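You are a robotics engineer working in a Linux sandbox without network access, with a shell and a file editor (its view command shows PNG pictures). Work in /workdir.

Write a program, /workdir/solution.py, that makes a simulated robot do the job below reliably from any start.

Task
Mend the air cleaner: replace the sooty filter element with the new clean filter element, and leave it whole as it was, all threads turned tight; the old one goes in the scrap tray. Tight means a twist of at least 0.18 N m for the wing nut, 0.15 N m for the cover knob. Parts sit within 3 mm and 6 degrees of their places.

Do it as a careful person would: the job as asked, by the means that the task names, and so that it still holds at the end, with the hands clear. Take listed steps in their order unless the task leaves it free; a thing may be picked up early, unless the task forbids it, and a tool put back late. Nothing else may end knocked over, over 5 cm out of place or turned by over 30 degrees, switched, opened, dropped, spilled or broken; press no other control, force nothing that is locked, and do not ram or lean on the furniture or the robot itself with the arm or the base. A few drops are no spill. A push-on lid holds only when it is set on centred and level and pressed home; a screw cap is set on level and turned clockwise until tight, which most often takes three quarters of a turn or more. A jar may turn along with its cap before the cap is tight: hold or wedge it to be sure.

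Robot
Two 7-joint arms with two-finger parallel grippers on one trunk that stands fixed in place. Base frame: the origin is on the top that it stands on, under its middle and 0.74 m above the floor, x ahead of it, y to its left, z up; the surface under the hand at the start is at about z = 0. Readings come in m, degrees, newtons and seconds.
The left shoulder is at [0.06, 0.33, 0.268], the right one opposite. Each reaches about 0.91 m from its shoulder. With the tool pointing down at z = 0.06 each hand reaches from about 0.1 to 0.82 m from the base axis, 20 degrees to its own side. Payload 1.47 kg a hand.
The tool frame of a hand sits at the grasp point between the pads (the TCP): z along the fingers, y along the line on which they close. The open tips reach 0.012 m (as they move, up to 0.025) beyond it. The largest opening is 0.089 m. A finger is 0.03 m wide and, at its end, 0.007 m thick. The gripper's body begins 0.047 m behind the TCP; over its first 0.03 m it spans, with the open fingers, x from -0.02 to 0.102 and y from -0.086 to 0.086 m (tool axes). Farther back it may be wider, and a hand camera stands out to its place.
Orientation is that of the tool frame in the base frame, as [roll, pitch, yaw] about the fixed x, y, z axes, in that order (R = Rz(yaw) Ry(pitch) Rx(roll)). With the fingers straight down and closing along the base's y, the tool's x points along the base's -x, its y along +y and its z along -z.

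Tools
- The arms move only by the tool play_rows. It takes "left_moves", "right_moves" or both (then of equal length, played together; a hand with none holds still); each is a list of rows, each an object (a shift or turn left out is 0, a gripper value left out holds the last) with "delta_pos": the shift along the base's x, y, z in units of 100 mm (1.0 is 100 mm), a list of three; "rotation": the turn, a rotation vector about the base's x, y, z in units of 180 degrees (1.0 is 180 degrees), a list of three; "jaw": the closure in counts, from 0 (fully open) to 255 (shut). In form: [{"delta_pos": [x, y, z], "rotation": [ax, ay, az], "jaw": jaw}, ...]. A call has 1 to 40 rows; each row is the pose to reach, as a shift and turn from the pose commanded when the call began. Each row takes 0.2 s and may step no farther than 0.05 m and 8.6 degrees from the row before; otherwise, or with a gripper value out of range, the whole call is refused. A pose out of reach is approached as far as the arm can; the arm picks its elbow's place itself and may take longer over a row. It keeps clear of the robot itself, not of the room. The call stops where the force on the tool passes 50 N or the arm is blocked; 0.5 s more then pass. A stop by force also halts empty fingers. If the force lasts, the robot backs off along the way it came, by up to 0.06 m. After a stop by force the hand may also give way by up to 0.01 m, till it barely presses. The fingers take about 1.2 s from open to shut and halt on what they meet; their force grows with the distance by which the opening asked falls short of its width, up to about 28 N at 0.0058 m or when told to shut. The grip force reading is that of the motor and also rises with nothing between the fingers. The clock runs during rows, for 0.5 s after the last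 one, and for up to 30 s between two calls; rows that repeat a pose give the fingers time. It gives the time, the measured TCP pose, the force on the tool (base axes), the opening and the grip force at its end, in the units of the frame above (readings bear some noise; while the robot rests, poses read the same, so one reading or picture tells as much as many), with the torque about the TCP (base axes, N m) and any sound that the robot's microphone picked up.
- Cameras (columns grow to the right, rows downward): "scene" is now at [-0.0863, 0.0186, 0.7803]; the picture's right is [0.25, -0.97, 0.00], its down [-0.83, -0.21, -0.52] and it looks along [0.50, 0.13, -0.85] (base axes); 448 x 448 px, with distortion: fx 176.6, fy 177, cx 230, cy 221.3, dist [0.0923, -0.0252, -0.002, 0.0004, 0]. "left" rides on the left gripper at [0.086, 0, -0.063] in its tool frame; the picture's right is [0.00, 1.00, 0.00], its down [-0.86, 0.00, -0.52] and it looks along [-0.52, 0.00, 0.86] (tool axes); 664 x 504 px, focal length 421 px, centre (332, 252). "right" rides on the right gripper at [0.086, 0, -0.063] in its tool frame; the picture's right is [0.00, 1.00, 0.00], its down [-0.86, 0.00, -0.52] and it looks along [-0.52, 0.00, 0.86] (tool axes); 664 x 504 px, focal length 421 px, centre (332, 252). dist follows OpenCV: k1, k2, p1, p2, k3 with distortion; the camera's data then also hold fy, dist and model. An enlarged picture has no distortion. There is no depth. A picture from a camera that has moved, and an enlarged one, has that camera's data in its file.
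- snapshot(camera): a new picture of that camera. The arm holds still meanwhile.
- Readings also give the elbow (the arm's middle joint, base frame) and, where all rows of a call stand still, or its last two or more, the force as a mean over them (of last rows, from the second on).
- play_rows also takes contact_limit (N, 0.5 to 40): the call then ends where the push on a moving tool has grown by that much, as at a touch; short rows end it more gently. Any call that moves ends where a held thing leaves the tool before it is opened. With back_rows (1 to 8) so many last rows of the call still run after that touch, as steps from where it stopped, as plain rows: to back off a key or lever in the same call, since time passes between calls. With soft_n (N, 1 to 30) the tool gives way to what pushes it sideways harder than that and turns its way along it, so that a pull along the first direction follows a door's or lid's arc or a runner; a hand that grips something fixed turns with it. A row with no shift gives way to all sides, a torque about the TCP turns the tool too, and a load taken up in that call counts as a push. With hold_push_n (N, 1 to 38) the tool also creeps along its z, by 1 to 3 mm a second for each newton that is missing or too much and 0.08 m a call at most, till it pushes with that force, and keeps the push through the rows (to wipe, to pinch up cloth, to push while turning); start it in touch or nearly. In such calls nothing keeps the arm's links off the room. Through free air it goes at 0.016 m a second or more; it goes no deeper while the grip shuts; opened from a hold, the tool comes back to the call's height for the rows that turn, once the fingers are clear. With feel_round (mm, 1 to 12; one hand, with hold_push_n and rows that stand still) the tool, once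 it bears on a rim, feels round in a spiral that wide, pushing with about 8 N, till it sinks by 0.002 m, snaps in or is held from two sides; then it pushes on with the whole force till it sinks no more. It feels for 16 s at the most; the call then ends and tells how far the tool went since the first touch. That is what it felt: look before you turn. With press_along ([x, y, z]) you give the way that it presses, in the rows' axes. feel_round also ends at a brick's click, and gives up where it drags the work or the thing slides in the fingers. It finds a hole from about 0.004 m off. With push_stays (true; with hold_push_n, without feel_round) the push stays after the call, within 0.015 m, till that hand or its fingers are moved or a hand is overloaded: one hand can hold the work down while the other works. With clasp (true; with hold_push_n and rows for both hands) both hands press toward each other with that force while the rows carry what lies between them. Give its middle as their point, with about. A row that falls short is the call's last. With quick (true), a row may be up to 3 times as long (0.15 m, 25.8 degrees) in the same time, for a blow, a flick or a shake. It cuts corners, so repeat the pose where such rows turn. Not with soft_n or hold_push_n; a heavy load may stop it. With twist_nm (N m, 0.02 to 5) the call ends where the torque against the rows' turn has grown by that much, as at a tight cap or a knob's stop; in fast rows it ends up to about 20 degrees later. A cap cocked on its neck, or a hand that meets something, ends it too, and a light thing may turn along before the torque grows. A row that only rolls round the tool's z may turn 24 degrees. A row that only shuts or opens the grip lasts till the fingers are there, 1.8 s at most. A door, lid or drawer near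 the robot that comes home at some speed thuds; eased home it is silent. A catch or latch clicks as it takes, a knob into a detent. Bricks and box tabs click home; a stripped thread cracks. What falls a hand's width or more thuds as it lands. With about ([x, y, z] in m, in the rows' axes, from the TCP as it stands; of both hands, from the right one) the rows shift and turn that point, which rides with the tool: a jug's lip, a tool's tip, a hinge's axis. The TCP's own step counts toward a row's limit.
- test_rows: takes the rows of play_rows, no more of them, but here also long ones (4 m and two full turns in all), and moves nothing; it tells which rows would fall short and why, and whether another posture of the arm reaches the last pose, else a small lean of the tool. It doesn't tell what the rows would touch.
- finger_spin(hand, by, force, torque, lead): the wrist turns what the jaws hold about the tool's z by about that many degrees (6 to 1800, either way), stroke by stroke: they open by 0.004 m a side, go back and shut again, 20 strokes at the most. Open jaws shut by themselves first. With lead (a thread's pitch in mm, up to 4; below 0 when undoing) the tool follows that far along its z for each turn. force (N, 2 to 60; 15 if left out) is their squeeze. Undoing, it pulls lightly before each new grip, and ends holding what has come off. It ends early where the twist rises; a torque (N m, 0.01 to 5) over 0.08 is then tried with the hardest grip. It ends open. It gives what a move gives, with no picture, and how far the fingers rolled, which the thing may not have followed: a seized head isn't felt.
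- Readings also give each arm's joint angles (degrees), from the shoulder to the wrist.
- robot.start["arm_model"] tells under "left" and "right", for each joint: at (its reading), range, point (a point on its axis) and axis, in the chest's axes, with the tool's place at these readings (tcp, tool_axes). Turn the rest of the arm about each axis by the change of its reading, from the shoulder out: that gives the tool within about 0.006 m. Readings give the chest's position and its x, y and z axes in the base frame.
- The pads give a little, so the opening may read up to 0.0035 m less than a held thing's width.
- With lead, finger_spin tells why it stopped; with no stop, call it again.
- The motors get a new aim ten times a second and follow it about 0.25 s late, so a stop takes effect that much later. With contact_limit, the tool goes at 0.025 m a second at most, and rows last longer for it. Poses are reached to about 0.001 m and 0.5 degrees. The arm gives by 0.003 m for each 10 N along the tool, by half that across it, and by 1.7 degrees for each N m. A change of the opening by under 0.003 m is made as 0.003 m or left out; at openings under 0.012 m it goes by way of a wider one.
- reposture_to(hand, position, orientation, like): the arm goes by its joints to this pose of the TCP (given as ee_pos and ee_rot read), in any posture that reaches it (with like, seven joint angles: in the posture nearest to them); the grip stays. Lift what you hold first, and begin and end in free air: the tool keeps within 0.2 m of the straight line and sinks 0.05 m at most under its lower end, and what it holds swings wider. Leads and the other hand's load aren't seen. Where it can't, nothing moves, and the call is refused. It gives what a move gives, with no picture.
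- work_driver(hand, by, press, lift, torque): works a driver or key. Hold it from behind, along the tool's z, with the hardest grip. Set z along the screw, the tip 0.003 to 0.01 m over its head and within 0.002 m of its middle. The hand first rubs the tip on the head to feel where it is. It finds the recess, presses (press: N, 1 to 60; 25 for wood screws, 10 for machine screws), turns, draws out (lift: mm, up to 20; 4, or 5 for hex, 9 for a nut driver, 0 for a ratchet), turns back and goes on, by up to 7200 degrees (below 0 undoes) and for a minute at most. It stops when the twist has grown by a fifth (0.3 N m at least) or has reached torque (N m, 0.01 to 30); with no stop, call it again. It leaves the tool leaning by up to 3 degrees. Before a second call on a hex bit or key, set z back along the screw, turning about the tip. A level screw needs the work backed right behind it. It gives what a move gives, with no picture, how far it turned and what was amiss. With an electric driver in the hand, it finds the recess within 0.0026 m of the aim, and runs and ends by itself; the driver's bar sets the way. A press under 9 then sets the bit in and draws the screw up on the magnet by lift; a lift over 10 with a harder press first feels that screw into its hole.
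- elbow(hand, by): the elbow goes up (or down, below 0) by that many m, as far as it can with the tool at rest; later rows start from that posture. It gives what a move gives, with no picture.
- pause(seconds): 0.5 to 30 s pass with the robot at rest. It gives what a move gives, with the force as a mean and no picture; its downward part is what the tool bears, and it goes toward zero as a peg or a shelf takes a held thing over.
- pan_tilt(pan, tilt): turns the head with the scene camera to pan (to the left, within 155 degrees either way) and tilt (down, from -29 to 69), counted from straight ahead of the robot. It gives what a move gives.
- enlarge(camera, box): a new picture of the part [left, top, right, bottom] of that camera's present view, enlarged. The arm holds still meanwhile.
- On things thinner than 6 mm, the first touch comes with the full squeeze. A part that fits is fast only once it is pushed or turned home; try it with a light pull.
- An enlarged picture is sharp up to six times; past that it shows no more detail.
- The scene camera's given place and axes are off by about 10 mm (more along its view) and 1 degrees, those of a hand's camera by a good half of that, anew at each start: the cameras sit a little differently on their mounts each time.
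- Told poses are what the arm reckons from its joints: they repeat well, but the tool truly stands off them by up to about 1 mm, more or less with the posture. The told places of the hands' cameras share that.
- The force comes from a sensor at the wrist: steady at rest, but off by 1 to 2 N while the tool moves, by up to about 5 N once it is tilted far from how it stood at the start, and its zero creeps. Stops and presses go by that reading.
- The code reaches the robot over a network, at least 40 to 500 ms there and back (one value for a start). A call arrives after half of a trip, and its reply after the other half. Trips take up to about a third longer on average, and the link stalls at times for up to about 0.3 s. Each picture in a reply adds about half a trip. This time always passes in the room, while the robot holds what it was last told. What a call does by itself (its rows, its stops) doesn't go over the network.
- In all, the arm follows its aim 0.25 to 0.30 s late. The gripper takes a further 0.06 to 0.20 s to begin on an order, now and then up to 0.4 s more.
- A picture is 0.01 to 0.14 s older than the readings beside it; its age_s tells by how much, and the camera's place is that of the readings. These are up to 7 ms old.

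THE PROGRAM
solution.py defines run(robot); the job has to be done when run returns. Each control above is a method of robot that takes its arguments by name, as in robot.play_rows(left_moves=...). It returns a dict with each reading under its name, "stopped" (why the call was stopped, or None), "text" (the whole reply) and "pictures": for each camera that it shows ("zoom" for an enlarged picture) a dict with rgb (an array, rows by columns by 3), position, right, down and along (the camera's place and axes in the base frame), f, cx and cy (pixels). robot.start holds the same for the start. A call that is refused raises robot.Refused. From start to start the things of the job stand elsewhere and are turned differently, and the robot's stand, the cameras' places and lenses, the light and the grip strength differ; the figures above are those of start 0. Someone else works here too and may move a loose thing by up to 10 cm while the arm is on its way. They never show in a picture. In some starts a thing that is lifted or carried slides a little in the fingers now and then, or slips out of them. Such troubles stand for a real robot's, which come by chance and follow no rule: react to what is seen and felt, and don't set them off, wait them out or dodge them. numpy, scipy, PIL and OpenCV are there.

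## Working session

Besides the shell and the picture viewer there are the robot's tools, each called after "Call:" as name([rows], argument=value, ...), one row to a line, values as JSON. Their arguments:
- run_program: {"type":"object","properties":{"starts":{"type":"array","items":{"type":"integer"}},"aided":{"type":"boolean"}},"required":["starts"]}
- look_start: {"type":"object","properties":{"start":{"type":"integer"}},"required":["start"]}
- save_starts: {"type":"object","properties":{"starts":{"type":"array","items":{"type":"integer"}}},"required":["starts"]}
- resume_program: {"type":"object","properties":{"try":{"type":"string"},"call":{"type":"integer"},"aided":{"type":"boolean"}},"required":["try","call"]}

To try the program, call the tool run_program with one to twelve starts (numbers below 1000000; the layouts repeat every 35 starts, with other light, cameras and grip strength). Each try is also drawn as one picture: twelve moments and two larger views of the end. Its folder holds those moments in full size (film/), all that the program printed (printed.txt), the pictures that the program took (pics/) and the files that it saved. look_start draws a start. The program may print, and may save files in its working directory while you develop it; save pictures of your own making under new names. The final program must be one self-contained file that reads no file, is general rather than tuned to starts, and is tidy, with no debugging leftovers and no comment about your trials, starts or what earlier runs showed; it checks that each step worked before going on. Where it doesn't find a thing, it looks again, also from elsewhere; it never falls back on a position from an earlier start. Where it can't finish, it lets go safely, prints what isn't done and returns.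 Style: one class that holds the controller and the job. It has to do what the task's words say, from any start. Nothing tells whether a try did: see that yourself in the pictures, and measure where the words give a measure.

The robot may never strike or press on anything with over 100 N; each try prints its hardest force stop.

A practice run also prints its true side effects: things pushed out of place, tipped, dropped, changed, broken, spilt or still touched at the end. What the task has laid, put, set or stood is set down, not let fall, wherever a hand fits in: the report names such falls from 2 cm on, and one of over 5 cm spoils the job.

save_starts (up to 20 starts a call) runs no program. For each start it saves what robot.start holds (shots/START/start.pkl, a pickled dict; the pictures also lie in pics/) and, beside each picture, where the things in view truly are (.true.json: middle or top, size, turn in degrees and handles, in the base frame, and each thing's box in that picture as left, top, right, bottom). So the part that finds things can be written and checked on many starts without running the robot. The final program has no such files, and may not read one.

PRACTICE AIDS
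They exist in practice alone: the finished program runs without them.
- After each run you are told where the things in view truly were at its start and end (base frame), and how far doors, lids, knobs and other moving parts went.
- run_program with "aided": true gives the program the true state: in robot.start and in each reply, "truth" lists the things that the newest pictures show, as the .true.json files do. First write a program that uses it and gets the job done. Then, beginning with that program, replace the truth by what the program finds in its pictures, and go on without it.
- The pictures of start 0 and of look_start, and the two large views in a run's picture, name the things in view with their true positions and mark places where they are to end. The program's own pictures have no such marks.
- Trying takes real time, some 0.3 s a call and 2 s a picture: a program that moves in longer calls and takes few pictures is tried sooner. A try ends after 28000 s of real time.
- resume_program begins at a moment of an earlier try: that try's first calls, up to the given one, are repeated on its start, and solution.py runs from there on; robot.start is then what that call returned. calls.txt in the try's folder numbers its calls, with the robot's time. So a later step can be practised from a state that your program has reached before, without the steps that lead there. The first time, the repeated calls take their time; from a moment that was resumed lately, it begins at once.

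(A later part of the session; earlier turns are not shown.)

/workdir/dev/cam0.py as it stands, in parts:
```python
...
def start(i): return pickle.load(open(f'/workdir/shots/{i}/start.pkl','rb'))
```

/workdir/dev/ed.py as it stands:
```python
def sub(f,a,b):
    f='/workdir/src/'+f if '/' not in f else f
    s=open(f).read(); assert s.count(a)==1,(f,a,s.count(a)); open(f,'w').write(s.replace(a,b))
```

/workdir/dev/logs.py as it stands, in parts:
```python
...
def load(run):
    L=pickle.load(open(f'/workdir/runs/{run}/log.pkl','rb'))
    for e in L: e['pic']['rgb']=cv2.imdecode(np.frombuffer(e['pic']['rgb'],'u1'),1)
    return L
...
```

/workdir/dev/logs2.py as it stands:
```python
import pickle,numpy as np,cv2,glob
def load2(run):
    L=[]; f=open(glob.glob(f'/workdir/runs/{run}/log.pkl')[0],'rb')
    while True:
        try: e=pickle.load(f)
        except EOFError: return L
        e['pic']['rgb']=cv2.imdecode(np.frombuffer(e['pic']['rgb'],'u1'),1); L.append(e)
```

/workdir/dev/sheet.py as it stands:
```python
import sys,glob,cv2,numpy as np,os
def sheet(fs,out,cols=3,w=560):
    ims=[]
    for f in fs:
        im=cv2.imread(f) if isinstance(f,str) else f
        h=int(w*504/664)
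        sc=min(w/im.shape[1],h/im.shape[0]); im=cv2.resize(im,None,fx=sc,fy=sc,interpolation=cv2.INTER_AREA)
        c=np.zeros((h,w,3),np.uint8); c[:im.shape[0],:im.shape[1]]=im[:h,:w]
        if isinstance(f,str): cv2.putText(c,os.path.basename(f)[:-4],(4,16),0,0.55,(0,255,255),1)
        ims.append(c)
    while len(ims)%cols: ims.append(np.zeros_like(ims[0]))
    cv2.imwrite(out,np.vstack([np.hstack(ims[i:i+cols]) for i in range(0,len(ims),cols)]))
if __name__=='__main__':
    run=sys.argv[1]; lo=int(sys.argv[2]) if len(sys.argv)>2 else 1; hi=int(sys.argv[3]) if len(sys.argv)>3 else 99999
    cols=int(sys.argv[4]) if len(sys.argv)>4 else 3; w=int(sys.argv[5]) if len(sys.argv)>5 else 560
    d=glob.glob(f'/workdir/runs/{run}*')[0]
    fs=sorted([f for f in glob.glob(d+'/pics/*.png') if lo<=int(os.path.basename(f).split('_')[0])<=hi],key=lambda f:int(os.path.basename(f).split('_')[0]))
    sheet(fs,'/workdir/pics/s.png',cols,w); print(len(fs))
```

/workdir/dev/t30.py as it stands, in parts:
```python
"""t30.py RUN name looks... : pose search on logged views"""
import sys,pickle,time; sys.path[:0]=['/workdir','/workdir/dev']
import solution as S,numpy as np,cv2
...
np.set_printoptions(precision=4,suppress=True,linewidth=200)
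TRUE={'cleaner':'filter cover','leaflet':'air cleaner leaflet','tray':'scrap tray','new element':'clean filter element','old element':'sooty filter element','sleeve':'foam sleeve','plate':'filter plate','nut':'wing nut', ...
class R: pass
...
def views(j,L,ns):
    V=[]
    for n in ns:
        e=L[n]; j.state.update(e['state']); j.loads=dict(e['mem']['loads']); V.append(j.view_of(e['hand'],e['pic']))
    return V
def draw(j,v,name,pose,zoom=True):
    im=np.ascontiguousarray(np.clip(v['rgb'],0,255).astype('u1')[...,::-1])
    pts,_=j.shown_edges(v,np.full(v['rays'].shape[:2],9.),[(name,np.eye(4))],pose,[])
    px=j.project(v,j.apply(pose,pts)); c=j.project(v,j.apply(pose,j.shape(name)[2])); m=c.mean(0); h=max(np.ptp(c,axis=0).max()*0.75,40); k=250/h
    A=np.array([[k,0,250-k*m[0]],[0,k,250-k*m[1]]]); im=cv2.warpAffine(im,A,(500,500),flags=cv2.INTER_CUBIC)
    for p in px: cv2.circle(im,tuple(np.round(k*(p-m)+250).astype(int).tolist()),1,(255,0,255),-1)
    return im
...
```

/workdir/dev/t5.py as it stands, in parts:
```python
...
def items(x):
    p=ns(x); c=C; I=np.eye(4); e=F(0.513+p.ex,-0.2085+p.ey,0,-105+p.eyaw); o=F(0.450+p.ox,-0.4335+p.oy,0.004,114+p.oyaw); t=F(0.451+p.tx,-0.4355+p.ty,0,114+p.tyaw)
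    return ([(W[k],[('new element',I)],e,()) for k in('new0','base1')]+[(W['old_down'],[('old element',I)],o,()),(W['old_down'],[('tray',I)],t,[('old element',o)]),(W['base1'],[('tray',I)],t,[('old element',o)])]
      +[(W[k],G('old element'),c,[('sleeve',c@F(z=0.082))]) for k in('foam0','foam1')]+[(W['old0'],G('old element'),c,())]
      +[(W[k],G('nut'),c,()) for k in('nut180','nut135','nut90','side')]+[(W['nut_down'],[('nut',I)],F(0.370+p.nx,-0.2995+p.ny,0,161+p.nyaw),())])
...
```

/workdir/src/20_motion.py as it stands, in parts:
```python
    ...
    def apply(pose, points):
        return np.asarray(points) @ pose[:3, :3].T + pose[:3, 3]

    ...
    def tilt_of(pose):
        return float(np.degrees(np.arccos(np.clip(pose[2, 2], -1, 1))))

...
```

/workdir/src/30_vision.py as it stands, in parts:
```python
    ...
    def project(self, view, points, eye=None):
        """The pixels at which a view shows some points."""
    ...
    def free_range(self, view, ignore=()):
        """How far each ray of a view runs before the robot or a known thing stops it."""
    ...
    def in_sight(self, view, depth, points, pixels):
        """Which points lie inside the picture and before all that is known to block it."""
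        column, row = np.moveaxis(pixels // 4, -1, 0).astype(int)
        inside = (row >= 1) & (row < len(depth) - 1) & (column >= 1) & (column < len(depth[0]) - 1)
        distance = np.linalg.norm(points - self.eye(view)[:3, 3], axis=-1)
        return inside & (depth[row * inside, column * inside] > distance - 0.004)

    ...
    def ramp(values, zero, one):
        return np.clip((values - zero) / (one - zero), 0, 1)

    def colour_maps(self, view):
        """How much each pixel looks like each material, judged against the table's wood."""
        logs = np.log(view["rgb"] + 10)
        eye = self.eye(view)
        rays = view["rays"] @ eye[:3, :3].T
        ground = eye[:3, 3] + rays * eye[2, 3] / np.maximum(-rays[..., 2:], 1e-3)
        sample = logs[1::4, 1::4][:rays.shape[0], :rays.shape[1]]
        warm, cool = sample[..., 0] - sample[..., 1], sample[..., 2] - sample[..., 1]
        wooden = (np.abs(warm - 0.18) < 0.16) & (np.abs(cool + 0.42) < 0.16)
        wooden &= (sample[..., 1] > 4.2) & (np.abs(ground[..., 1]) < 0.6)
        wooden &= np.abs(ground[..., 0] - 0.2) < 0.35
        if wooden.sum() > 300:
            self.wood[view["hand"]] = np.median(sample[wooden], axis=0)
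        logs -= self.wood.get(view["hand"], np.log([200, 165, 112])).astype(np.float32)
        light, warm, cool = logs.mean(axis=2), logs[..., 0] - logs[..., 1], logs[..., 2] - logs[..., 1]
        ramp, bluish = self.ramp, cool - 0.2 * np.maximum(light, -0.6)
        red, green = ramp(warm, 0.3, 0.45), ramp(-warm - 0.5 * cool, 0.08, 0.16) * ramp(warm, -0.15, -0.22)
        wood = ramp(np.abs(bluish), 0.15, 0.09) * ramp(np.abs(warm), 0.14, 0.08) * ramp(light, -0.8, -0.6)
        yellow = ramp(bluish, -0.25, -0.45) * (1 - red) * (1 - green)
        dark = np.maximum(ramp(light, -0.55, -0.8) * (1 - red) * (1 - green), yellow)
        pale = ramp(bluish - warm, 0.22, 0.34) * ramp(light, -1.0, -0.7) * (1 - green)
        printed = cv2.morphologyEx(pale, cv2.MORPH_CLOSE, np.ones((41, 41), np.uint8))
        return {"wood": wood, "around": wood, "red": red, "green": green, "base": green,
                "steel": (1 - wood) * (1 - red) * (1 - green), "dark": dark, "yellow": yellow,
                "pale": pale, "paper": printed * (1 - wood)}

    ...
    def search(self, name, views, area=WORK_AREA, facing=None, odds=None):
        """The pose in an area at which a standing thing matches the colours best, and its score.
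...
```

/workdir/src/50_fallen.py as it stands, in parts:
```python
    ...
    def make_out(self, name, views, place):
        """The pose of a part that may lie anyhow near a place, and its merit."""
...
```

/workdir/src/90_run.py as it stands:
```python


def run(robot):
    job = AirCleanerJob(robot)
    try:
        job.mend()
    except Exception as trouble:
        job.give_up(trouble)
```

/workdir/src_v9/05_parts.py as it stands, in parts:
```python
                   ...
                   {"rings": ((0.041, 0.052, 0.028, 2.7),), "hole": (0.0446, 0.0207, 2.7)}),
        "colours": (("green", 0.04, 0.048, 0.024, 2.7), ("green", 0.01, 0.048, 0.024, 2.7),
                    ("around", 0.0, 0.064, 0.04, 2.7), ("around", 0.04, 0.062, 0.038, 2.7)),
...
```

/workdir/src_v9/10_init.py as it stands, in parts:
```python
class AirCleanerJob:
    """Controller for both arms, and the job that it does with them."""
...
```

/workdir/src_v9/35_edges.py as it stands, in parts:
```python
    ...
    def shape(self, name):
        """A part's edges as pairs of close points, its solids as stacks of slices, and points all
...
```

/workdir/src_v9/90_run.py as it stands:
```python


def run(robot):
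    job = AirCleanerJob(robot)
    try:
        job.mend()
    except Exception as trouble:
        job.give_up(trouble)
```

```bash
cd /workdir; cat > dev/t48.py <<'E'
"""Colour statistics of sleeve and base pixels in logged runs."""
from t30 import *
import glob,os
out={}
for run in sorted(os.path.basename(os.path.dirname(f)) for f in glob.glob('/workdir/runs/0[34][089]_*/log.pkl')):
    s=int(run.split('start')[1]); L=load2(run)
    r=R(); r.start=pickle.load(open(f'/workdir/shots/{s%35}/start.pkl','rb')); j=S.AirCleanerJob(r)
    A={'sleeve':[],'base':[]}
    for n,e in enumerate(L):
        m=e['mem']
        if 'sleeve' not in m['things'] or n%3 or e['hand'] not in m['mounts']: continue
        j.__dict__.update(m); j.things=dict(j.things); j.stack=dict(j.stack)
        v=views(j,L,[n])[0]
        logs=np.log(v['rgb']+10)-j.wood[v['hand']]
        f=np.dstack([logs.mean(2),logs[...,0]-logs[...,1],logs[...,2]-logs[...,1],v['colours']['green']]).astype('f4')
        base=np.stack(np.meshgrid(np.linspace(-.08,.08,24),np.linspace(-.05,.05,16),[0.0055,0.03]),-1).reshape(-1,3)
        for k,pts,ig in(('sleeve',j.apply(j.things['sleeve'],j.shape('sleeve')[2])[::3],('sleeve',)),('base',j.apply(j.things['cleaner'],base),('cleaner',))):
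            px=j.project(v,pts[None]); seen=j.in_sight(v,j.free_range(v,ig),pts[None],px)
            g=cv2.remap(f,px,None,cv2.INTER_LINEAR)[seen]; A[k].append(g[g[:,3]>0.5])
    if not A['sleeve']: continue
    A={k:np.concatenate(a) for k,a in A.items()}; out[run]=A
    print(run,*(f"{k} n{len(a)} warm {np.percentile(a[:,1],[5,25,50,75,95]).round(2)} light {np.percentile(a[:,0],[5,50,95]).round(2)}" for k,a in A.items() if len(a)),flush=True)
pickle.dump(out,open('/tmp/t48.pkl','wb'))
E
cd dev; time python3 t48.py
```

```text
030_start39 sleeve n1750 warm [-1.31 -1.02 -0.84 -0.73 -0.35] light [-1.69 -0.74 -0.38] base n2816 warm [-0.53 -0.44 -0.39 -0.36 -0.28] light [-1.85 -0.97 -0.59]
038_start148 base n123 warm [-0.45 -0.42 -0.37 -0.3  -0.24] light [-1.23 -0.86 -0.39]
038_start149 base n152 warm [-0.68 -0.54 -0.44 -0.29 -0.25] light [-1.73 -1.04 -0.38]
038_start152 sleeve n734 warm [-1.42 -1.08 -0.92 -0.72 -0.28] light [-1.99 -1.04 -0.39] base n800 warm [-0.43 -0.38 -0.35 -0.32 -0.26] light [-1.29 -0.84 -0.48]
038_start154 sleeve n525 warm [-1.46 -1.04 -0.95 -0.43 -0.3 ] light [-2.16 -0.74 -0.5 ] base n278 warm [-0.51 -0.45 -0.39 -0.35 -0.26] light [-1.38 -0.77 -0.48]
038_start158 sleeve n443 warm [-1.47 -1.25 -1.05 -0.91 -0.43] light [-1.99 -1.18 -0.45] base n293 warm [-0.45 -0.38 -0.36 -0.35 -0.24] light [-1.33 -0.69 -0.6 ]
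038_start161 sleeve n472 warm [-1.31 -1.2  -1.13 -1.   -0.37] light [-1.71 -0.71 -0.32] base n175 warm [-0.44 -0.38 -0.37 -0.35 -0.25] light [-0.8  -0.61 -0.54]
038_start163 sleeve n414 warm [-1.44 -1.3  -1.16 -1.06 -0.3 ] light [-2.12 -0.87 -0.53] base n917 warm [-0.73 -0.58 -0.45 -0.35 -0.28] light [-2.09 -1.18 -0.49]
038_start165 sleeve n816 warm [-1.49 -1.2  -0.97 -0.89 -0.38] light [-1.92 -0.5  -0.27] base n386 warm [-0.49 -0.37 -0.35 -0.31 -0.25] light [-1.4  -0.67 -0.29]
038_start170 sleeve n412 warm [-1.48 -1.14 -1.04 -0.98 -0.33] light [-1.85 -0.48 -0.33] base n79 warm [-0.69 -0.56 -0.49 -0.44 -0.35] light [-1.84 -1.39 -0.92]
038_start172 sleeve n653 warm [-1.58 -1.19 -0.96 -0.84 -0.3 ] light [-1.98 -1.18 -0.41] base n300 warm [-0.63 -0.57 -0.37 -0.33 -0.26] light [-2.26 -0.88 -0.51]
039_start10 sleeve n827 warm [-1.27 -1.22 -1.13 -1.04 -0.47] light [-1.24 -0.88 -0.57]
040_start213 sleeve n398 warm [-1.51 -1.15 -1.   -0.92 -0.41] light [-2.03 -0.62 -0.36] base n164 warm [-0.45 -0.38 -0.35 -0.33 -0.29] light [-0.82 -0.5  -0.35]
040_start214 base n134 warm [-0.37 -0.35 -0.33 -0.32 -0.31] light [-0.84 -0.59 -0.42]
040_start218 base n120 warm [-0.52 -0.47 -0.32 -0.29 -0.19] light [-1.36 -0.95 -0.3 ]
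040_start219 sleeve n402 warm [-1.4  -1.24 -1.17 -1.03 -0.42] light [-2.02 -0.83 -0.54] base n124 warm [-0.53 -0.48 -0.43 -0.31 -0.22] light [-1.42 -1.02 -0.57]
040_start223 base n129 warm [-0.62 -0.52 -0.47 -0.3  -0.24] light [-1.63 -1.1  -0.62]
040_start224 sleeve n372 warm [-1.53 -1.08 -0.98 -0.91 -0.5 ] light [-2.25 -0.72 -0.55] base n564 warm [-0.66 -0.51 -0.43 -0.36 -0.3 ] light [-1.91 -1.17 -0.64]
040_start225 base n133 warm [-0.37 -0.36 -0.33 -0.3  -0.21] light [-0.79 -0.59 -0.54]
040_start231 base n293 warm [-0.34 -0.31 -0.28 -0.24 -0.21] light [-1.14 -0.54 -0.39]
040_start233 base n185 warm [-0.39 -0.36 -0.34 -0.32 -0.24] light [-0.78 -0.54 -0.46]
040_start237 sleeve n1006 warm [-1.35 -1.   -0.87 -0.82 -0.34] light [-2.05 -0.51 -0.36] base n157 warm [-0.36 -0.32 -0.31 -0.3  -0.25] light [-0.71 -0.51 -0.44]
040_start240 base n322 warm [-0.57 -0.47 -0.43 -0.37 -0.25] light [-1.81 -1.25 -0.48]
040_start242 base n346 warm [-0.7  -0.52 -0.37 -0.34 -0.27] light [-1.81 -0.75 -0.51]
real	0m34.307s
user	0m33.279s
sys	0m1.103s
```

```bash
cd /workdir; python3 - <<'E'
import sys; sys.path.insert(0,'/workdir/dev')
from ed import sub
sub('30_vision.py','''        return {"wood": wood, "around": wood, "red": red, "green": green, "base": green,
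                "steel": (1 - wood) * (1 - red) * (1 - green), "dark": dark, "yellow": yellow,
                "pale": pale, "paper": printed * (1 - wood)}''','''        return {"wood": wood, "around": wood, "red": red, "base": green, "dark": dark, "yellow": yellow,
                "foam": green * ramp(warm, -0.45, -0.65), "steel": (1 - wood) * (1 - red) * (1 - green),
                "pale": pale, "paper": printed * (1 - wood)}''')
sub('05_parts.py','''(("green", 0.04, 0.048, 0.024, 2.7), ("green", 0.01, 0.048, 0.024, 2.7),''','''(("foam", 0.04, 0.048, 0.024, 2.7), ("foam", 0.01, 0.048, 0.024, 2.7),''')
E
grep -n '"green"' src/*.py; dev/build.sh src/90_run.py; cd dev; sed -i "s/\['colours'\]\['green'\]/['colours']['foam']/" t47.py; python3 t47.py
cat > t49.py <<'E'
"""Search and make_out of the sleeve in logged views, with the old and the new colour."""
from t30 import *
import glob,os
for run in sorted(os.path.basename(os.path.dirname(f)) for f in glob.glob('/workdir/runs/0[34]*/log.pkl')):
    s=int(run.split('start')[1]); L=load2(run)
    r=R(); r.start=pickle.load(open(f'/workdir/shots/{s%35}/start.pkl','rb')); j=S.AirCleanerJob(r)
    C=[]
    for n,e in enumerate(L):
        t=[t for t in e['truth'] or [] if t['name']=='foam sleeve' and 'centre' in t]
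        if t and t[0]['centre'][2]<0.06 and e['hand'] in e['mem']['mounts'] and not any(e['mem']['loads'].values()) and np.linalg.norm(np.subtract(e['state'][e['hand']+'_ee_pos'][:2],t[0]['centre'][:2]))<0.13: C.append((n,t[0]))
    P=[(a,b) for a,b in zip(C,C[1:]) if np.linalg.norm(np.subtract(a[1]['centre'],b[1]['centre']))<0.002]
    P=sorted(P,key=lambda p:(-p[0][1]['tilt'],-abs(p[0][0]-p[1][0])))[:1]
    for (a,t),(b,_) in P:
        m=L[b]['mem']; j.__dict__.update(m); j.things=dict(j.things); j.stack=dict(j.stack); j.things.pop('sleeve',None); j.stack.pop('sleeve',None)
        o=[]
        for old in(1,0):
            V=views(j,L,[a,b])
            if old:
                for v in V: v['colours']['foam']=v['colours']['base']
            x,y=t['centre'][:2]; j.random=np.random.default_rng(0)
            place,sc=j.search('sleeve',V,(x-.2,y-.2,x+.2,y+.2)); pose,merit=j.make_out('sleeve',V,place)
            o.append('sc %.2f merit %.2f err %.1f tilt %3.0f'%(sc,merit,1000*np.linalg.norm(j.apply(pose,(0,0,.0205))-t['centre']),j.tilt_of(pose)))
        print(run,a,b,'true tilt',t['tilt'],'| old',o[0],'| new',o[1],flush=True)
E
time python3 t49.py
```

```text
[ 0.    -0.004  0.003 -0.352 -0.007 -0.208] [ 0.099  0.181  0.    89.961  0.     0.   ]
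[ 0.119  0.164  0.    96.     0.     0.   ] 0.14936639368534088
[ 0.119  0.164  0.    96.     0.     0.   ] 0.0
510 [ 61.676 124.451  76.122]
510 [38.094 50.725 31.875]
510 [16.332 30.582  8.933]
505 [144.625 127.031 114.127]
505 [30.982 44.488 24.072]
484 [22.2   72.2   27.471]
484 [35.444 49.598 29.82 ]
032_start39 17 18 true tilt 0 | old sc 0.80 merit 0.97 err 1.4 tilt   0 | new sc 0.74 merit 0.97 err 1.4 tilt   0
033_start0 25 32 true tilt 0 | old sc 0.81 merit 0.97 err 0.7 tilt   0 | new sc 0.80 merit 0.97 err 0.7 tilt   0
033_start11 25 35 true tilt 0 | old sc 0.78 merit 0.95 err 0.3 tilt   0 | new sc 0.78 merit 0.95 err 0.3 tilt   0
033_start15 29 36 true tilt 0 | old sc 0.79 merit 0.98 err 0.5 tilt   0 | new sc 0.76 merit 0.98 err 0.5 tilt   0
033_start4 39 52 true tilt 0 | old sc 0.77 merit 0.98 err 1.2 tilt   0 | new sc 0.76 merit 0.98 err 1.2 tilt   0
033_start6 29 37 true tilt 0 | old sc 0.81 merit 0.96 err 0.3 tilt   0 | new sc 0.80 merit 0.96 err 0.3 tilt   0
034_start1 35 36 true tilt 90 | old sc 0.52 merit 0.74 err 1.5 tilt  90 | new sc 0.46 merit 0.75 err 1.6 tilt  90
034_start12 94 95 true tilt 90 | old sc 0.77 merit 0.77 err 0.6 tilt  90 | new sc 0.72 merit 0.77 err 0.6 tilt  90
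034_start18 35 54 true tilt 0 | old sc 0.78 merit 0.96 err 0.4 tilt   0 | new sc 0.76 merit 0.96 err 0.4 tilt   0
034_start2 33 48 true tilt 0 | old sc 0.81 merit 0.98 err 1.5 tilt   0 | new sc 0.81 merit 0.98 err 1.5 tilt   0
034_start22 38 45 true tilt 0 | old sc 0.73 merit 0.98 err 0.6 tilt   0 | new sc 0.69 merit 0.98 err 0.6 tilt   0
034_start25 33 51 true tilt 0 | old sc 0.80 merit 0.98 err 1.4 tilt   0 | new sc 0.78 merit 0.98 err 1.4 tilt   0
034_start26 25 35 true tilt 0 | old sc 0.79 merit 0.97 err 0.5 tilt   0 | new sc 0.79 merit 0.97 err 0.5 tilt   0
034_start33 30 41 true tilt 0 | old sc 0.77 merit 0.97 err 0.6 tilt   0 | new sc 0.71 merit 0.97 err 0.6 tilt   0
034_start8 30 51 true tilt 0 | old sc 0.81 merit 0.96 err 0.9 tilt   0 | new sc 0.81 merit 0.96 err 0.9 tilt   0
034_start9 37 44 true tilt 0 | old sc 0.81 merit 0.97 err 1.4 tilt   0 | new sc 0.81 merit 0.97 err 1.4 tilt   0
Still running in the background as job /tmp/bash_jobs.1000/41441bd85428 (pid 9154).
```

```bash
cd /workdir; ls runs/041_start1000; sed -n 420,462p runs/041_start1000/calls.txt | cut -c1-260; cat runs/041_start1000/printed.txt; cat /tmp/bash_jobs.1000/41441bd85428/stdout | tail -n +26
```

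```text
calls.txt
film
film.png
pics
printed.txt
solution.py
420 915.3 s play_rows
421 917.7 s play_rows
422 918.9 s pause
423 919.2 s snapshot
424 923.8 s play_rows
425 925.0 s pause
426 925.2 s snapshot
427 935.9 s play_rows
428 937.1 s play_rows
429 940.5 s reposture_to
430 941.7 s pause
431 942.0 s snapshot
432 945.8 s reposture_to
433 947.0 s pause
434 947.3 s snapshot
435 950.6 s reposture_to
436 953.7 s reposture_to
437 957.6 s reposture_to
438 958.8 s pause
439 959.1 s snapshot
440 962.3 s reposture_to
441 963.5 s pause
442 963.8 s snapshot
443 969.1 s reposture_to
444 971.4 s reposture_to
445 973.7 s reposture_to
446 975.8 s reposture_to
447 976.4 s test_rows
448 979.6 s play_rows
449 981.8 s play_rows
450 983.0 s pause
451 983.3 s snapshot
452 986.7 s test_rows
453 988.0 s play_rows
454 990.4 s play_rows
455 991.6 s pause
456 991.9 s snapshot
457 1005.6 s play_rows
458 1011.8 s play_rows
459 1017.9 s play_rows
460 1023.5 s play_rows
461 1029.8 s play_rows
462 1035.9 s play_rows
Not finished: the sleeve could not be taken. Not put in place: sleeve, plate, nut, cover, knob.
034_start9 37 44 true tilt 0 | old sc 0.81 merit 0.97 err 1.4 tilt   0 | new sc 0.81 merit 0.97 err 1.4 tilt   0
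```

```bash
cd /workdir; sed -n 385,421p runs/041_start1000/calls.txt | tr '\n' ';'; ls runs/041_start1000/pics | grep png | tr '\n' ' '; ps aux | grep t49 | head -3; free -m
```

```text
agent     9212  0.0  0.0   4320  2648 ?        S    10:30   0:00 grep t49
               total        used        free      shared  buff/cache   available
Mem:            3984         773        2822          13         631        3211
Swap:              0           0           0
```

```bash
cd /workdir; python3 - <<'E'
import glob,re,numpy as np
for f in sorted(glob.glob('runs/0[34][089]_*/printed.txt')):
    hold=False; F=[]; W=[]
    for l in open(f):
        if 'TAKE' in l and 'sleeve True' in l: hold=True
        elif 'SET DOWN sleeve' in l or 'FIND sleeve' in l or 'FIT sleeve' in l: hold=False
        m=re.search(r' w ([\d.]+) ([-\d.]+) F',l)
        if hold and m and 0.04<float(m[1])<0.06: F.append(float(m[2])); W.append(float(m[1]))
    if F: print(f.split('/')[1],len(F),'min',sorted(F)[:4],'med',np.median(F),'w',min(W),max(W))
E
cat /tmp/bash_jobs.1000/41441bd85428/stdout | tail -n +26
```

```text
034_start9 37 44 true tilt 0 | old sc 0.81 merit 0.97 err 1.4 tilt   0 | new sc 0.81 merit 0.97 err 1.4 tilt   0
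035_start106 25 35 true tilt 0 | old sc 0.81 merit 0.96 err 2.0 tilt   0 | new sc 0.80 merit 0.96 err 2.0 tilt   0
```

```bash
cd /workdir; grep -n "TAKE" -A8 runs/040_start213/printed.txt | sed -n 1,60p | cut -c1-220; ls runs/040_start213; top -bn1 | head -12
```

```text
calls.txt
film
film.png
log.pkl
out.txt
pics
printed.txt
solution.py
top - 10:30:35 up 17:20,  0 users,  load average: 1.14, 1.06, 1.01
Tasks: 83 total, 2 running, 81 sleep, 0 d-sleep, 0 stopped, 0 zombie
%Cpu(s): 47.7 us,  2.3 sy,  0.0 ni, 43.2 id,  2.3 wa,  0.0 hi,  0.0 si,  4.5 st 
MiB Mem :   3984.7 total,   2801.4 free,    780.4 used,    646.0 buff/cache     
MiB Swap:      0.0 total,      0.0 free,      0.0 used.   3204.3 avail Mem 

  PID USER      PR  NI    VIRT    RES    SHR S  %CPU  %MEM     TIME+ COMMAND
 9166 agent     20   0  947248 480568  56520 R  96.8  11.8   9:16.02 python3.13
    1 root      10 -10   70140  16668  10128 S   4.8   0.4   7:15.52 process_a+
    2 root      20   0       0      0      0 S   0.0   0.0   0:00.06 kthreadd
    3 root      20   0       0      0      0 S   0.0   0.0   0:00.00 pool_work+
    4 root       0 -20       0      0      0 I   0.0   0.0   0:00.00 kworker/R+
```

```bash
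cd /workdir; python3 - <<'E'
import glob,re,numpy as np
for f in sorted(glob.glob('runs/0[34][089]_*/out.txt')):
    hold=False; F=[]; W=[]
    for l in open(f):
        if 'TAKE' in l and 'sleeve True' in l: hold=True
        elif 'SET DOWN sleeve' in l or 'FIND sleeve' in l or 'FIT sleeve' in l: hold=False
        m=re.search(r' w ([\d.]+) ([-\d.]+) F',l)
        if hold and m and 0.04<float(m[1])<0.06: F.append(float(m[2])); W.append(float(m[1]))
    if F: print(f.split('/')[1],len(F),'min',sorted(F)[:4],'med',np.median(F),'w',min(W),max(W))
E
sleep 200; cat /tmp/bash_jobs.1000/41441bd85428/stdout | tail -n +26
```

```text
038_start148 15 min [0.9, 1.2, 1.7, 1.9] med 2.7 w 0.0515 0.0562
038_start149 12 min [1.6, 1.7, 1.7, 2.0] med 9.05 w 0.0491 0.056
038_start152 3 min [11.9, 12.3, 12.6] med 12.3 w 0.056 0.056
038_start154 10 min [0.8, 1.6, 1.7, 1.7] med 1.8 w 0.0517 0.056
038_start155 3 min [15.9, 16.4, 16.4] med 16.4 w 0.056 0.056
038_start158 13 min [1.5, 1.5, 1.6, 1.6] med 12.3 w 0.0517 0.0559
038_start161 15 min [0.1, 1.1, 1.2, 1.5] med 1.8 w 0.0508 0.056
038_start163 9 min [1.9, 2.0, 12.9, 13.0] med 13.1 w 0.0516 0.0559
038_start165 16 min [1.5, 1.5, 1.6, 1.7] med 9.1 w 0.0515 0.0562
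038_start170 12 min [1.9, 2.0, 2.0, 2.0] med 2.15 w 0.0491 0.0561
038_start172 13 min [1.5, 1.7, 1.8, 2.1] med 16.2 w 0.0512 0.0559
039_start10 8 min [1.5, 1.5, 1.8, 2.0] med 2.15 w 0.0492 0.0559
040_start213 8 min [1.1, 1.5, 1.6, 2.2] med 7.6 w 0.0516 0.0561
040_start214 8 min [1.4, 1.6, 1.7, 2.1] med 9.100000000000001 w 0.0515 0.056
040_start218 14 min [1.3, 1.3, 1.5, 1.5] med 2.25 w 0.0508 0.056
040_start219 12 min [1.2, 1.6, 1.6, 1.7] med 8.95 w 0.0508 0.056
040_start223 10 min [1.4, 1.5, 1.5, 1.8] med 8.85 w 0.0513 0.0559
040_start224 16 min [1.5, 1.5, 1.6, 1.6] med 2.25 w 0.0515 0.0562
040_start225 9 min [1.4, 1.5, 1.6, 1.8] med 1.9 w 0.0517 0.0559
040_start231 19 min [0.1, 0.3, 0.5, 1.2] med 2.0 w 0.0508 0.056
040_start233 15 min [1.2, 1.4, 1.4, 1.4] med 1.8 w 0.0517 0.0559
040_start237 8 min [1.2, 1.7, 1.9, 2.0] med 9.05 w 0.0512 0.056
040_start240 12 min [1.4, 1.4, 1.6, 1.6] med 1.9500000000000002 w 0.0511 0.056
040_start242 9 min [1.4, 1.5, 1.6, 1.8] med 2.3 w 0.0504 0.0559
034_start9 37 44 true tilt 0 | old sc 0.81 merit 0.97 err 1.4 tilt   0 | new sc 0.81 merit 0.97 err 1.4 tilt   0
035_start106 25 35 true tilt 0 | old sc 0.81 merit 0.96 err 2.0 tilt   0 | new sc 0.80 merit 0.96 err 2.0 tilt   0
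035_start110 25 36 true tilt 0 | old sc 0.80 merit 0.97 err 2.1 tilt   0 | new sc 0.78 merit 0.97 err 2.1 tilt   0
035_start115 25 33 true tilt 0 | old sc 0.81 merit 0.96 err 0.9 tilt   0 | new sc 0.81 merit 0.96 err 0.9 tilt   0
035_start118 33 40 true tilt 0 | old sc 0.82 merit 0.97 err 1.8 tilt   0 | new sc 0.82 merit 0.97 err 1.8 tilt   0
035_start119 25 32 true tilt 0 | old sc 0.79 merit 0.97 err 0.9 tilt   0 | new sc 0.78 merit 0.97 err 0.9 tilt   0
035_start120 53 54 true tilt 77 | old sc 0.67 merit 0.73 err 0.7 tilt  78 | new sc 0.66 merit 0.52 err 5.1 tilt  94
035_start123 29 39 true tilt 0 | old sc 0.78 merit 0.92 err 1.1 tilt   0 | new sc 0.78 merit 0.92 err 1.1 tilt   0
035_start126 33 40 true tilt 0 | old sc 0.79 merit 0.89 err 2.7 tilt   0 | new sc 0.79 merit 0.89 err 2.7 tilt   0
```

```bash
cd /workdir; kill -- -$(cat /tmp/bash_jobs.1000/41441bd85428/pid); grep -n "w 0.05[0-9]* 0\.[0-9] F" -B2 -A4 runs/040_start231/out.txt | cut -c1-150 | sed -n 1,70p; cat > dev/t50.py <<'E'
from t30 import *
for run,a,b in(('035_start120',53,54),('034_start1',35,36),('034_start12',94,95)):
    s=int(run.split('start')[1]); L=load2(run)
    r=R(); r.start=pickle.load(open(f'/workdir/shots/{s%35}/start.pkl','rb')); j=S.AirCleanerJob(r)
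    t=[t for t in L[a]['truth'] if t['name']=='foam sleeve'][0]
    m=L[b]['mem']; j.__dict__.update(m); j.things=dict(j.things); j.stack=dict(j.stack); j.things.pop('sleeve',None); j.stack.pop('sleeve',None)
    ims=[]
    for old in(1,0):
        V=views(j,L,[a,b])
        if old:
            for v in V: v['colours']['foam']=v['colours']['base']
        for seed in range(3):
            x,y=t['centre'][:2]; j.random=np.random.default_rng(seed)
            place,sc=j.search('sleeve',V,(x-.2,y-.2,x+.2,y+.2)); pose,merit=j.make_out('sleeve',V,place)
            print(run,old,seed,'sc %.2f merit %.2f err %.1f tilt %3.0f'%(sc,merit,1000*np.linalg.norm(j.apply(pose,(0,0,.0205))-t['centre']),j.tilt_of(pose)),flush=True)
        ims+=[draw(j,v,'sleeve',pose) for v in V]+[np.dstack([v['colours']['foam']*255]*3).astype('u1') for v in V]
    sheet(ims,f'/workdir/pics/s_{run}.png',4,440)
E
cd dev; time python3 t50.py
```

```text
204-[183 355 584]    play r 3  [ 0.0515 -0.1697  0.2394 29.9   ] w 0.0744 0.1 F [ 0.   0.1 -0.7] Tz 0.01 q [ 72 -73  12 161  12  91  46] 
205-[183 355 584] approach right 24 -> 2 17.5s
206:[184 356 586]    play r 1  [ 0.0516 -0.1697  0.2394 29.9   ] w 0.0504 0.0 F [-0.1 -0.1 -0.7] Tz 0.01 q [ 72 -73  12 161  12  91  46] 
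207-[186 357 590]    look 23 right [ 0.0516 -0.1697  0.2394 29.9     0.1     0.3   ]
208-[186 357 590] measure cleaner shift [ 0.1  0.1 -0.8 -0.1 -0.1 -0. ] merit 0.91 err [  52.5 -330.4   -0.     0. ]  0.6s
209-[186 357 591] measure cleaner shift [-0.2  0.1 -0.6 -0.   0.   0. ] merit 0.91 err [  52.5 -330.3   -0.     0.1]  0.3s
210-[186 357 591] measure nut shift [-0.1 -0.  -0.8 -0.   0.   0. ] merit 0.62 err [ 0.5 -0.4 -0.8  0.1]  0.4s
211-[186 357 591] LINE UP right nut (array([ 0.051, -0.17 ,  0.166, 30.   ,  0.   , -0.   ]), 'span 0.0160 price 0.0 after 0')
212:[187 359 593]    play r 1  [ 0.05   -0.171   0.2406 30.4   ] w 0.0508 0.2 F [ 0.5 -0.1 -0.7] Tz 0.01 q [ 73 -73  13 161  12  92  46] 
213:[188 360 596]    play r 1  [ 0.0499 -0.1707  0.2154 30.4   ] w 0.0504 0.0 F [ 0.   0.  -0.5] Tz 0.01 q [ 73 -75  14 166  13  89  46] 
214:[189 362 599]    play r 10 {'contact_limit': 6} [ 0.0502 -0.1707  0.1673 30.4   ] w 0.0504 0.1 F [ 0.1 -0.2 -0.5] Tz 0.01 q [ 75 -77  17 174  16  
215:[190 364 601]    play r 3  [ 0.0499 -0.1708  0.167  90.6   ] w 0.0508 0.0 F [ 0.  -0.2 -0.5] Tz 0.01 q [ 91 -75   3 174   3  80   0] 
216-[191 365 604]    play r 1  [ 0.05   -0.1708  0.1669 90.5   ] w 0.016 25.2 F [ 0.7 -0.1 -0.6] Tz 0.01 q [ 91 -75   3 175   3  80   1] 
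217-[192 367 611]    play r 6  [   0.0509   -0.1703    0.168  -149.4   ] w 0.0148 24.8 F [ 4.   0.6 -0.7] Tz -0.02 q [122 -80 -25 173 -25  86 -91] 
218-[193 368 613]    play r 1  [   0.0509   -0.1703    0.168  -149.3   ] w 0.0148 25.4 F [ 4.6  3.5 -5. ] Tz -0.02 q [122 -80 -25 173 -25  86 -91] 
219-[194 369 615]    play r 1  [   0.0509   -0.1703    0.168  -149.3   ] w 0.0148 25.4 F [ 4.1  1.2 -0.5] Tz -0.01 q [122 -80 -25 173 -25  86 -91] 
--
279-[250 496 928]    play r 8 {'contact_limit': 4} [  0.1892   0.018    0.0335 108.1   ] w 0.0148 24.7 F [ 0.2 -0.5 -0.8] Tz 0.01 q [101   6 -31 149  
280-[251 498 935]    play r 6 {'contact_limit': 3} [  0.1895   0.0179   0.0285 108.1   ] w 0.0148 24.8 F [ 0.4  0.  -0.2] Tz 0.01 q [101   7 -30 149  
281:[252 499 939]    play r 1  [  0.1895   0.0179   0.0284 108.1   ] w 0.0501 0.1 F [ 0.3 -0.3 -0.5] Tz 0.0 q [101   7 -30 149   8  26 -45] 
282:[253 501 943]    play r 5  [  0.1898   0.0185   0.0884 108.    ] w 0.0501 0.0 F [ 0.2 -0.3 -0.6] Tz 0.0 q [100  -5 -31 148  -4  37 -36] 
283:[254 502 944]    play r 1  [  0.1899   0.0179   0.1084 108.1   ] w 0.0501 0.1 F [ 0.  -0.1 -0.5] Tz 0.0 q [ 99  -9 -30 147  -6  41 -34] 
284-[254 502 944] SET DOWN -> True
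285-[256 503 949]    look 25 right [  0.19     0.0181   0.1084 108.1      0.       0.1   ]
286-[256 503 950] measure nut shift [-1.2  0.  -0.1 -0.6  0.   0. ] merit 0.74 err [ 2.  -0.2 -0.1 -0.6]  1.4s
287-[257 503 953]    test every row is in reach
288:[258 506 955]    play r 4  [  0.1901   0.0184   0.2432 108.1   ] w 0.0501 0.0 F [ 0.2 -0.5  0.1] Tz 0.0 q [ 99 -22 -26 134 -10  66 -30] 
289:[259 510 961]    play r 16  [   0.0502   -0.1706    0.2426 -134.7   ] w 0.0501 0.0 F [ 0.2  0.  -0.4] Tz 0.0 q [ 125  -76  -18  160  -18   94 -106
290-[259 510 961] approach right 8 -> 3 10.4s
291-[260 511 963]    play r 1  [   0.0504   -0.1701    0.2427 -134.7   ] w 0.04 0.1 F [ 0.   0.1 -0.2] Tz 0.0 q [ 125  -75  -18  160  -18   94 -106] 
292-[262 512 966]    look 26 right [   0.0504   -0.1701    0.2427 -134.7      -0.2      -0.1   ]
293-[262 512 967] measure cleaner shift [-0.1  0.  -0.2 -0.   0.2 -0.2] merit 0.90 err [  52.4 -330.4   -0.     0.1]  0.6s
--
362-[316 619 1175]    play r 3  [ 0.0512 -0.1702  0.2678 90.1   ] w 0.0751 0.1 F [ 0.1 -0.4 -0.1] Tz 0.0 q [148 -81 -26 154 -26 105  47] 
363-[316 619 1175] approach right 2 -> 0 25.2s
364:[317 621 1176]    play r 1  [ 0.0512 -0.1701  0.2683 90.1   ] w 0.0584 0.0 F [ 0.  -0.3  0. ] Tz 0.0 q [148 -81 -25 154 -26 105  47] 
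365-[319 622 1179]    look 32 right [ 0.0512 -0.1701  0.2683 90.1     0.1    -0.    ]
366-[319 622 1179] measure cleaner shift [ 0.1  0.1 -0.3 -0.   0.  -0. ] merit 0.81 err [  53.1 -330.3   -0.     0.1]  0.5s
367-[319 622 1180] measure cleaner shift [-0.1 -0.4 -0.3 -0.   0.   0. ] merit 0.82 err [  53.1 -330.3   -0.     0.1]  0.3s
368-[319 622 1181] measure old element shift [ 0.1  0.3 -0.2  0.   0.   0.1] merit 0.86 err [ 0.8 -0.2 -0.2  0.2]  0.6s
369-[319 622 1181] LINE UP right old element (array([ 0.051, -0.17 ,  0.134, 90.185,  0.   ,  0.   ]), 'span 0.0400 price 0.0 after 0')
370:[320 624 1182]    play r 1  [ 0.0512 -0.1701  0.2683 90.1   ] w 0.0584 0.2 F [ 0.1 -0.4 -0.2] Tz 0.0 q [148 -81 -25 154 -26 105  47] 
371:[321 625 1183]    play r 2  [ 0.051  -0.1706  0.2146 90.1   ] w 0.0584 0.1 F [ 0.3 -0.4 -0.2] Tz 0.01 q [145 -87 -30 163 -31 101  46] 
372:[322 629 1187]    play r 17 {'contact_limit': 6} [ 0.051  -0.1702  0.1335 90.    ] w 0.0584 0.0 F [ 0.  -0.5 -0.2] Tz 0.01 q [136 -91 -44 176 -44 
373-[323 631 1191]    play r 1  [ 0.0509 -0.1702  0.1335 90.    ] w 0.04 24.3 F [ 0.  -0.4  0. ] Tz 0.01 q [136 -91 -44 176 -44  94  44] 
374-[324 634 1199]    play r 14  [ 0.0504 -0.1706  0.2675 90.1   ] w 0.04 24.7 F [-0.1 -0.4 -0.9] Tz -0.01 q [148 -81 -25 154 -26 105  47] 
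375-[324 634 1199] TAKE right old element True
376-[325 639 1212]    play r 4  [ 0.051  -0.171   0.4014 90.2   ] w 0.04 24.5 F [ 0.2 -0.3 -0.9] Tz 0.0 q [152 -66 -18 128 -19 116  46] 
--
392-[334 660 1294]    play r 8 {'contact_limit': 4} [   0.214   -0.395    0.075 -131.8  ] w 0.04 24.7 F [ 0.  -0.4 -1.2] Tz 0.0 q [ 26 -63 -48 178 -52
393-[335 662 1299]    play r 6 {'contact_limit': 3} [   0.214    -0.3955    0.0679 -131.8   ] w 0.04 24.7 F [ 0.3 -0.5 -1.2] Tz -0.01 q [ 26 -62 -51 1
394:[336 663 1303]    play r 1  [   0.2141   -0.3955    0.068  -131.8   ] w 0.0584 0.1 F [ 0.3 -0.4 -0.7] Tz -0.01 q [ 26 -62 -51 178 -55  74 158] 
395:[337 665 1306]    play r 5  [   0.2144   -0.3947    0.1282 -131.7   ] w 0.0584 0.0 F [ 0.2 -0.5 -0.7] Tz -0.02 q [ 28 -70 -38 172 -42  88 156] 
396:[338 666 1308]    play r 1  [   0.214    -0.3946    0.1488 -131.8   ] w 0.0584 0.1 F [ 0.2 -0.5 -0.7] Tz -0.02 q [ 30 -72 -35 170 -39  91 156] 
397-[338 666 1308] SET DOWN -> True
398-[340 667 1311]    look 34 right [   0.2139   -0.3946    0.1492 -131.8     -12.2      -0.3   ]
399-[340 667 1312] measure tray shift [ 2.2 -0.7 -1.5 -0.1  0.   0. ] merit 0.71 err [ 0.1  1.3 -1.5 -0.1]  0.8s
400-[340 667 1312] measure old element shift [-1.9 -0.1 -0.4  0.4  0.   0. ] merit 0.88 err [-1.  -0.1 -0.4  0.4]  0.5s
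401-[340 667 1312] SCRAP True
402-[341 667 1314]    test every row is in reach
403:[342 670 1321]    play r 8  [  0.2002  -0.1329   0.1491 -78.3   ] w 0.0584 0.0 F [ 0.1 -0.6 -0.5] Tz 0.0 q [ 78 -47 -24 166 -20  60 149] 
404:[343 671 1322]    play r 1  [  0.2     -0.1322   0.1362 -78.4   ] w 0.0584 0.0 F [-0.1 -0.5  0.1] Tz 0.0 q [ 77 -45 -24 167 -20  57 149] 
405-[343 671 1322] approach right 2 -> 1 9.8s
406:[344 672 1324]    play r 1  [  0.1997  -0.1322   0.1359 -78.4   ] w 0.0584 0.0 F [ 0.2 -0.2 -0.1] Tz 0.0 q [ 77 -45 -24 167 -20  57 149] 
407-[346 673 1329]    look 35 right [  0.1998  -0.1322   0.1359 -78.4      0.       0.1   ]
408-[346 673 1329] measure new element shift [-7.2  3.8 -0.8  2.8  0.   0. ] merit 0.83 err [ 0.8 -0.6 -0.8 -0.2]  0.6s
409-[346 673 1329] LINE UP right new element (array([  0.198,  -0.14 ,   0.056, -75.157,   0.   ,   0.   ]), 'span 0.0400 price 0.0 after 0')
410:[347 675 1332]    play r 1  [  0.1978  -0.1398   0.1358 -74.8   ] w 0.0584 0.1 F [ 0.1 -0.6 -0.2] Tz 0.01 q [ 77 -48 -25 168 -21  58 146] 
411:[348 676 1333]    play r 1  [  0.1978  -0.1404   0.1007 -74.8   ] w 0.0584 0.0 F [-0.1 -0.4 -0.1] Tz 0.0 q [ 77 -42 -28 172 -24  49 146] 
412:[349 678 1336]    play r 9 {'contact_limit': 6} [  0.1983  -0.1399   0.056  -74.8   ] w 0.0584 0.1 F [-0.2 -0.4 -0.5] Tz 0.01 q [ 76 -30 -30 175 -
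035_start120 1 0 sc 0.67 merit 0.73 err 0.7 tilt  78
035_start120 1 1 sc 0.67 merit 0.65 err 0.7 tilt 102
035_start120 1 2 sc 0.67 merit 0.65 err 0.7 tilt 102
035_start120 0 0 sc 0.66 merit 0.52 err 5.1 tilt  94
035_start120 0 1 sc 0.66 merit 0.64 err 0.7 tilt 102
035_start120 0 2 sc 0.66 merit 0.51 err 6.7 tilt  94
034_start1 1 0 sc 0.52 merit 0.74 err 1.5 tilt  90
034_start1 1 1 sc 0.52 merit 0.74 err 1.5 tilt  90
034_start1 1 2 sc 0.52 merit 0.76 err 1.6 tilt  90
034_start1 0 0 sc 0.46 merit 0.75 err 1.6 tilt  90
034_start1 0 1 sc 0.46 merit 0.75 err 1.6 tilt  90
034_start1 0 2 sc 0.46 merit 0.75 err 1.6 tilt  90
034_start12 1 0 sc 0.77 merit 0.77 err 0.6 tilt  90
034_start12 1 1 sc 0.77 merit 0.77 err 0.6 tilt  90
034_start12 1 2 sc 0.77 merit 0.77 err 0.6 tilt  90
034_start12 0 0 sc 0.72 merit 0.77 err 0.6 tilt  90
034_start12 0 1 sc 0.72 merit 0.77 err 0.6 tilt  90
034_start12 0 2 sc 0.72 merit 0.77 err 0.6 tilt  90
real	3m56.928s
user	3m51.855s
sys	0m2.162s
```

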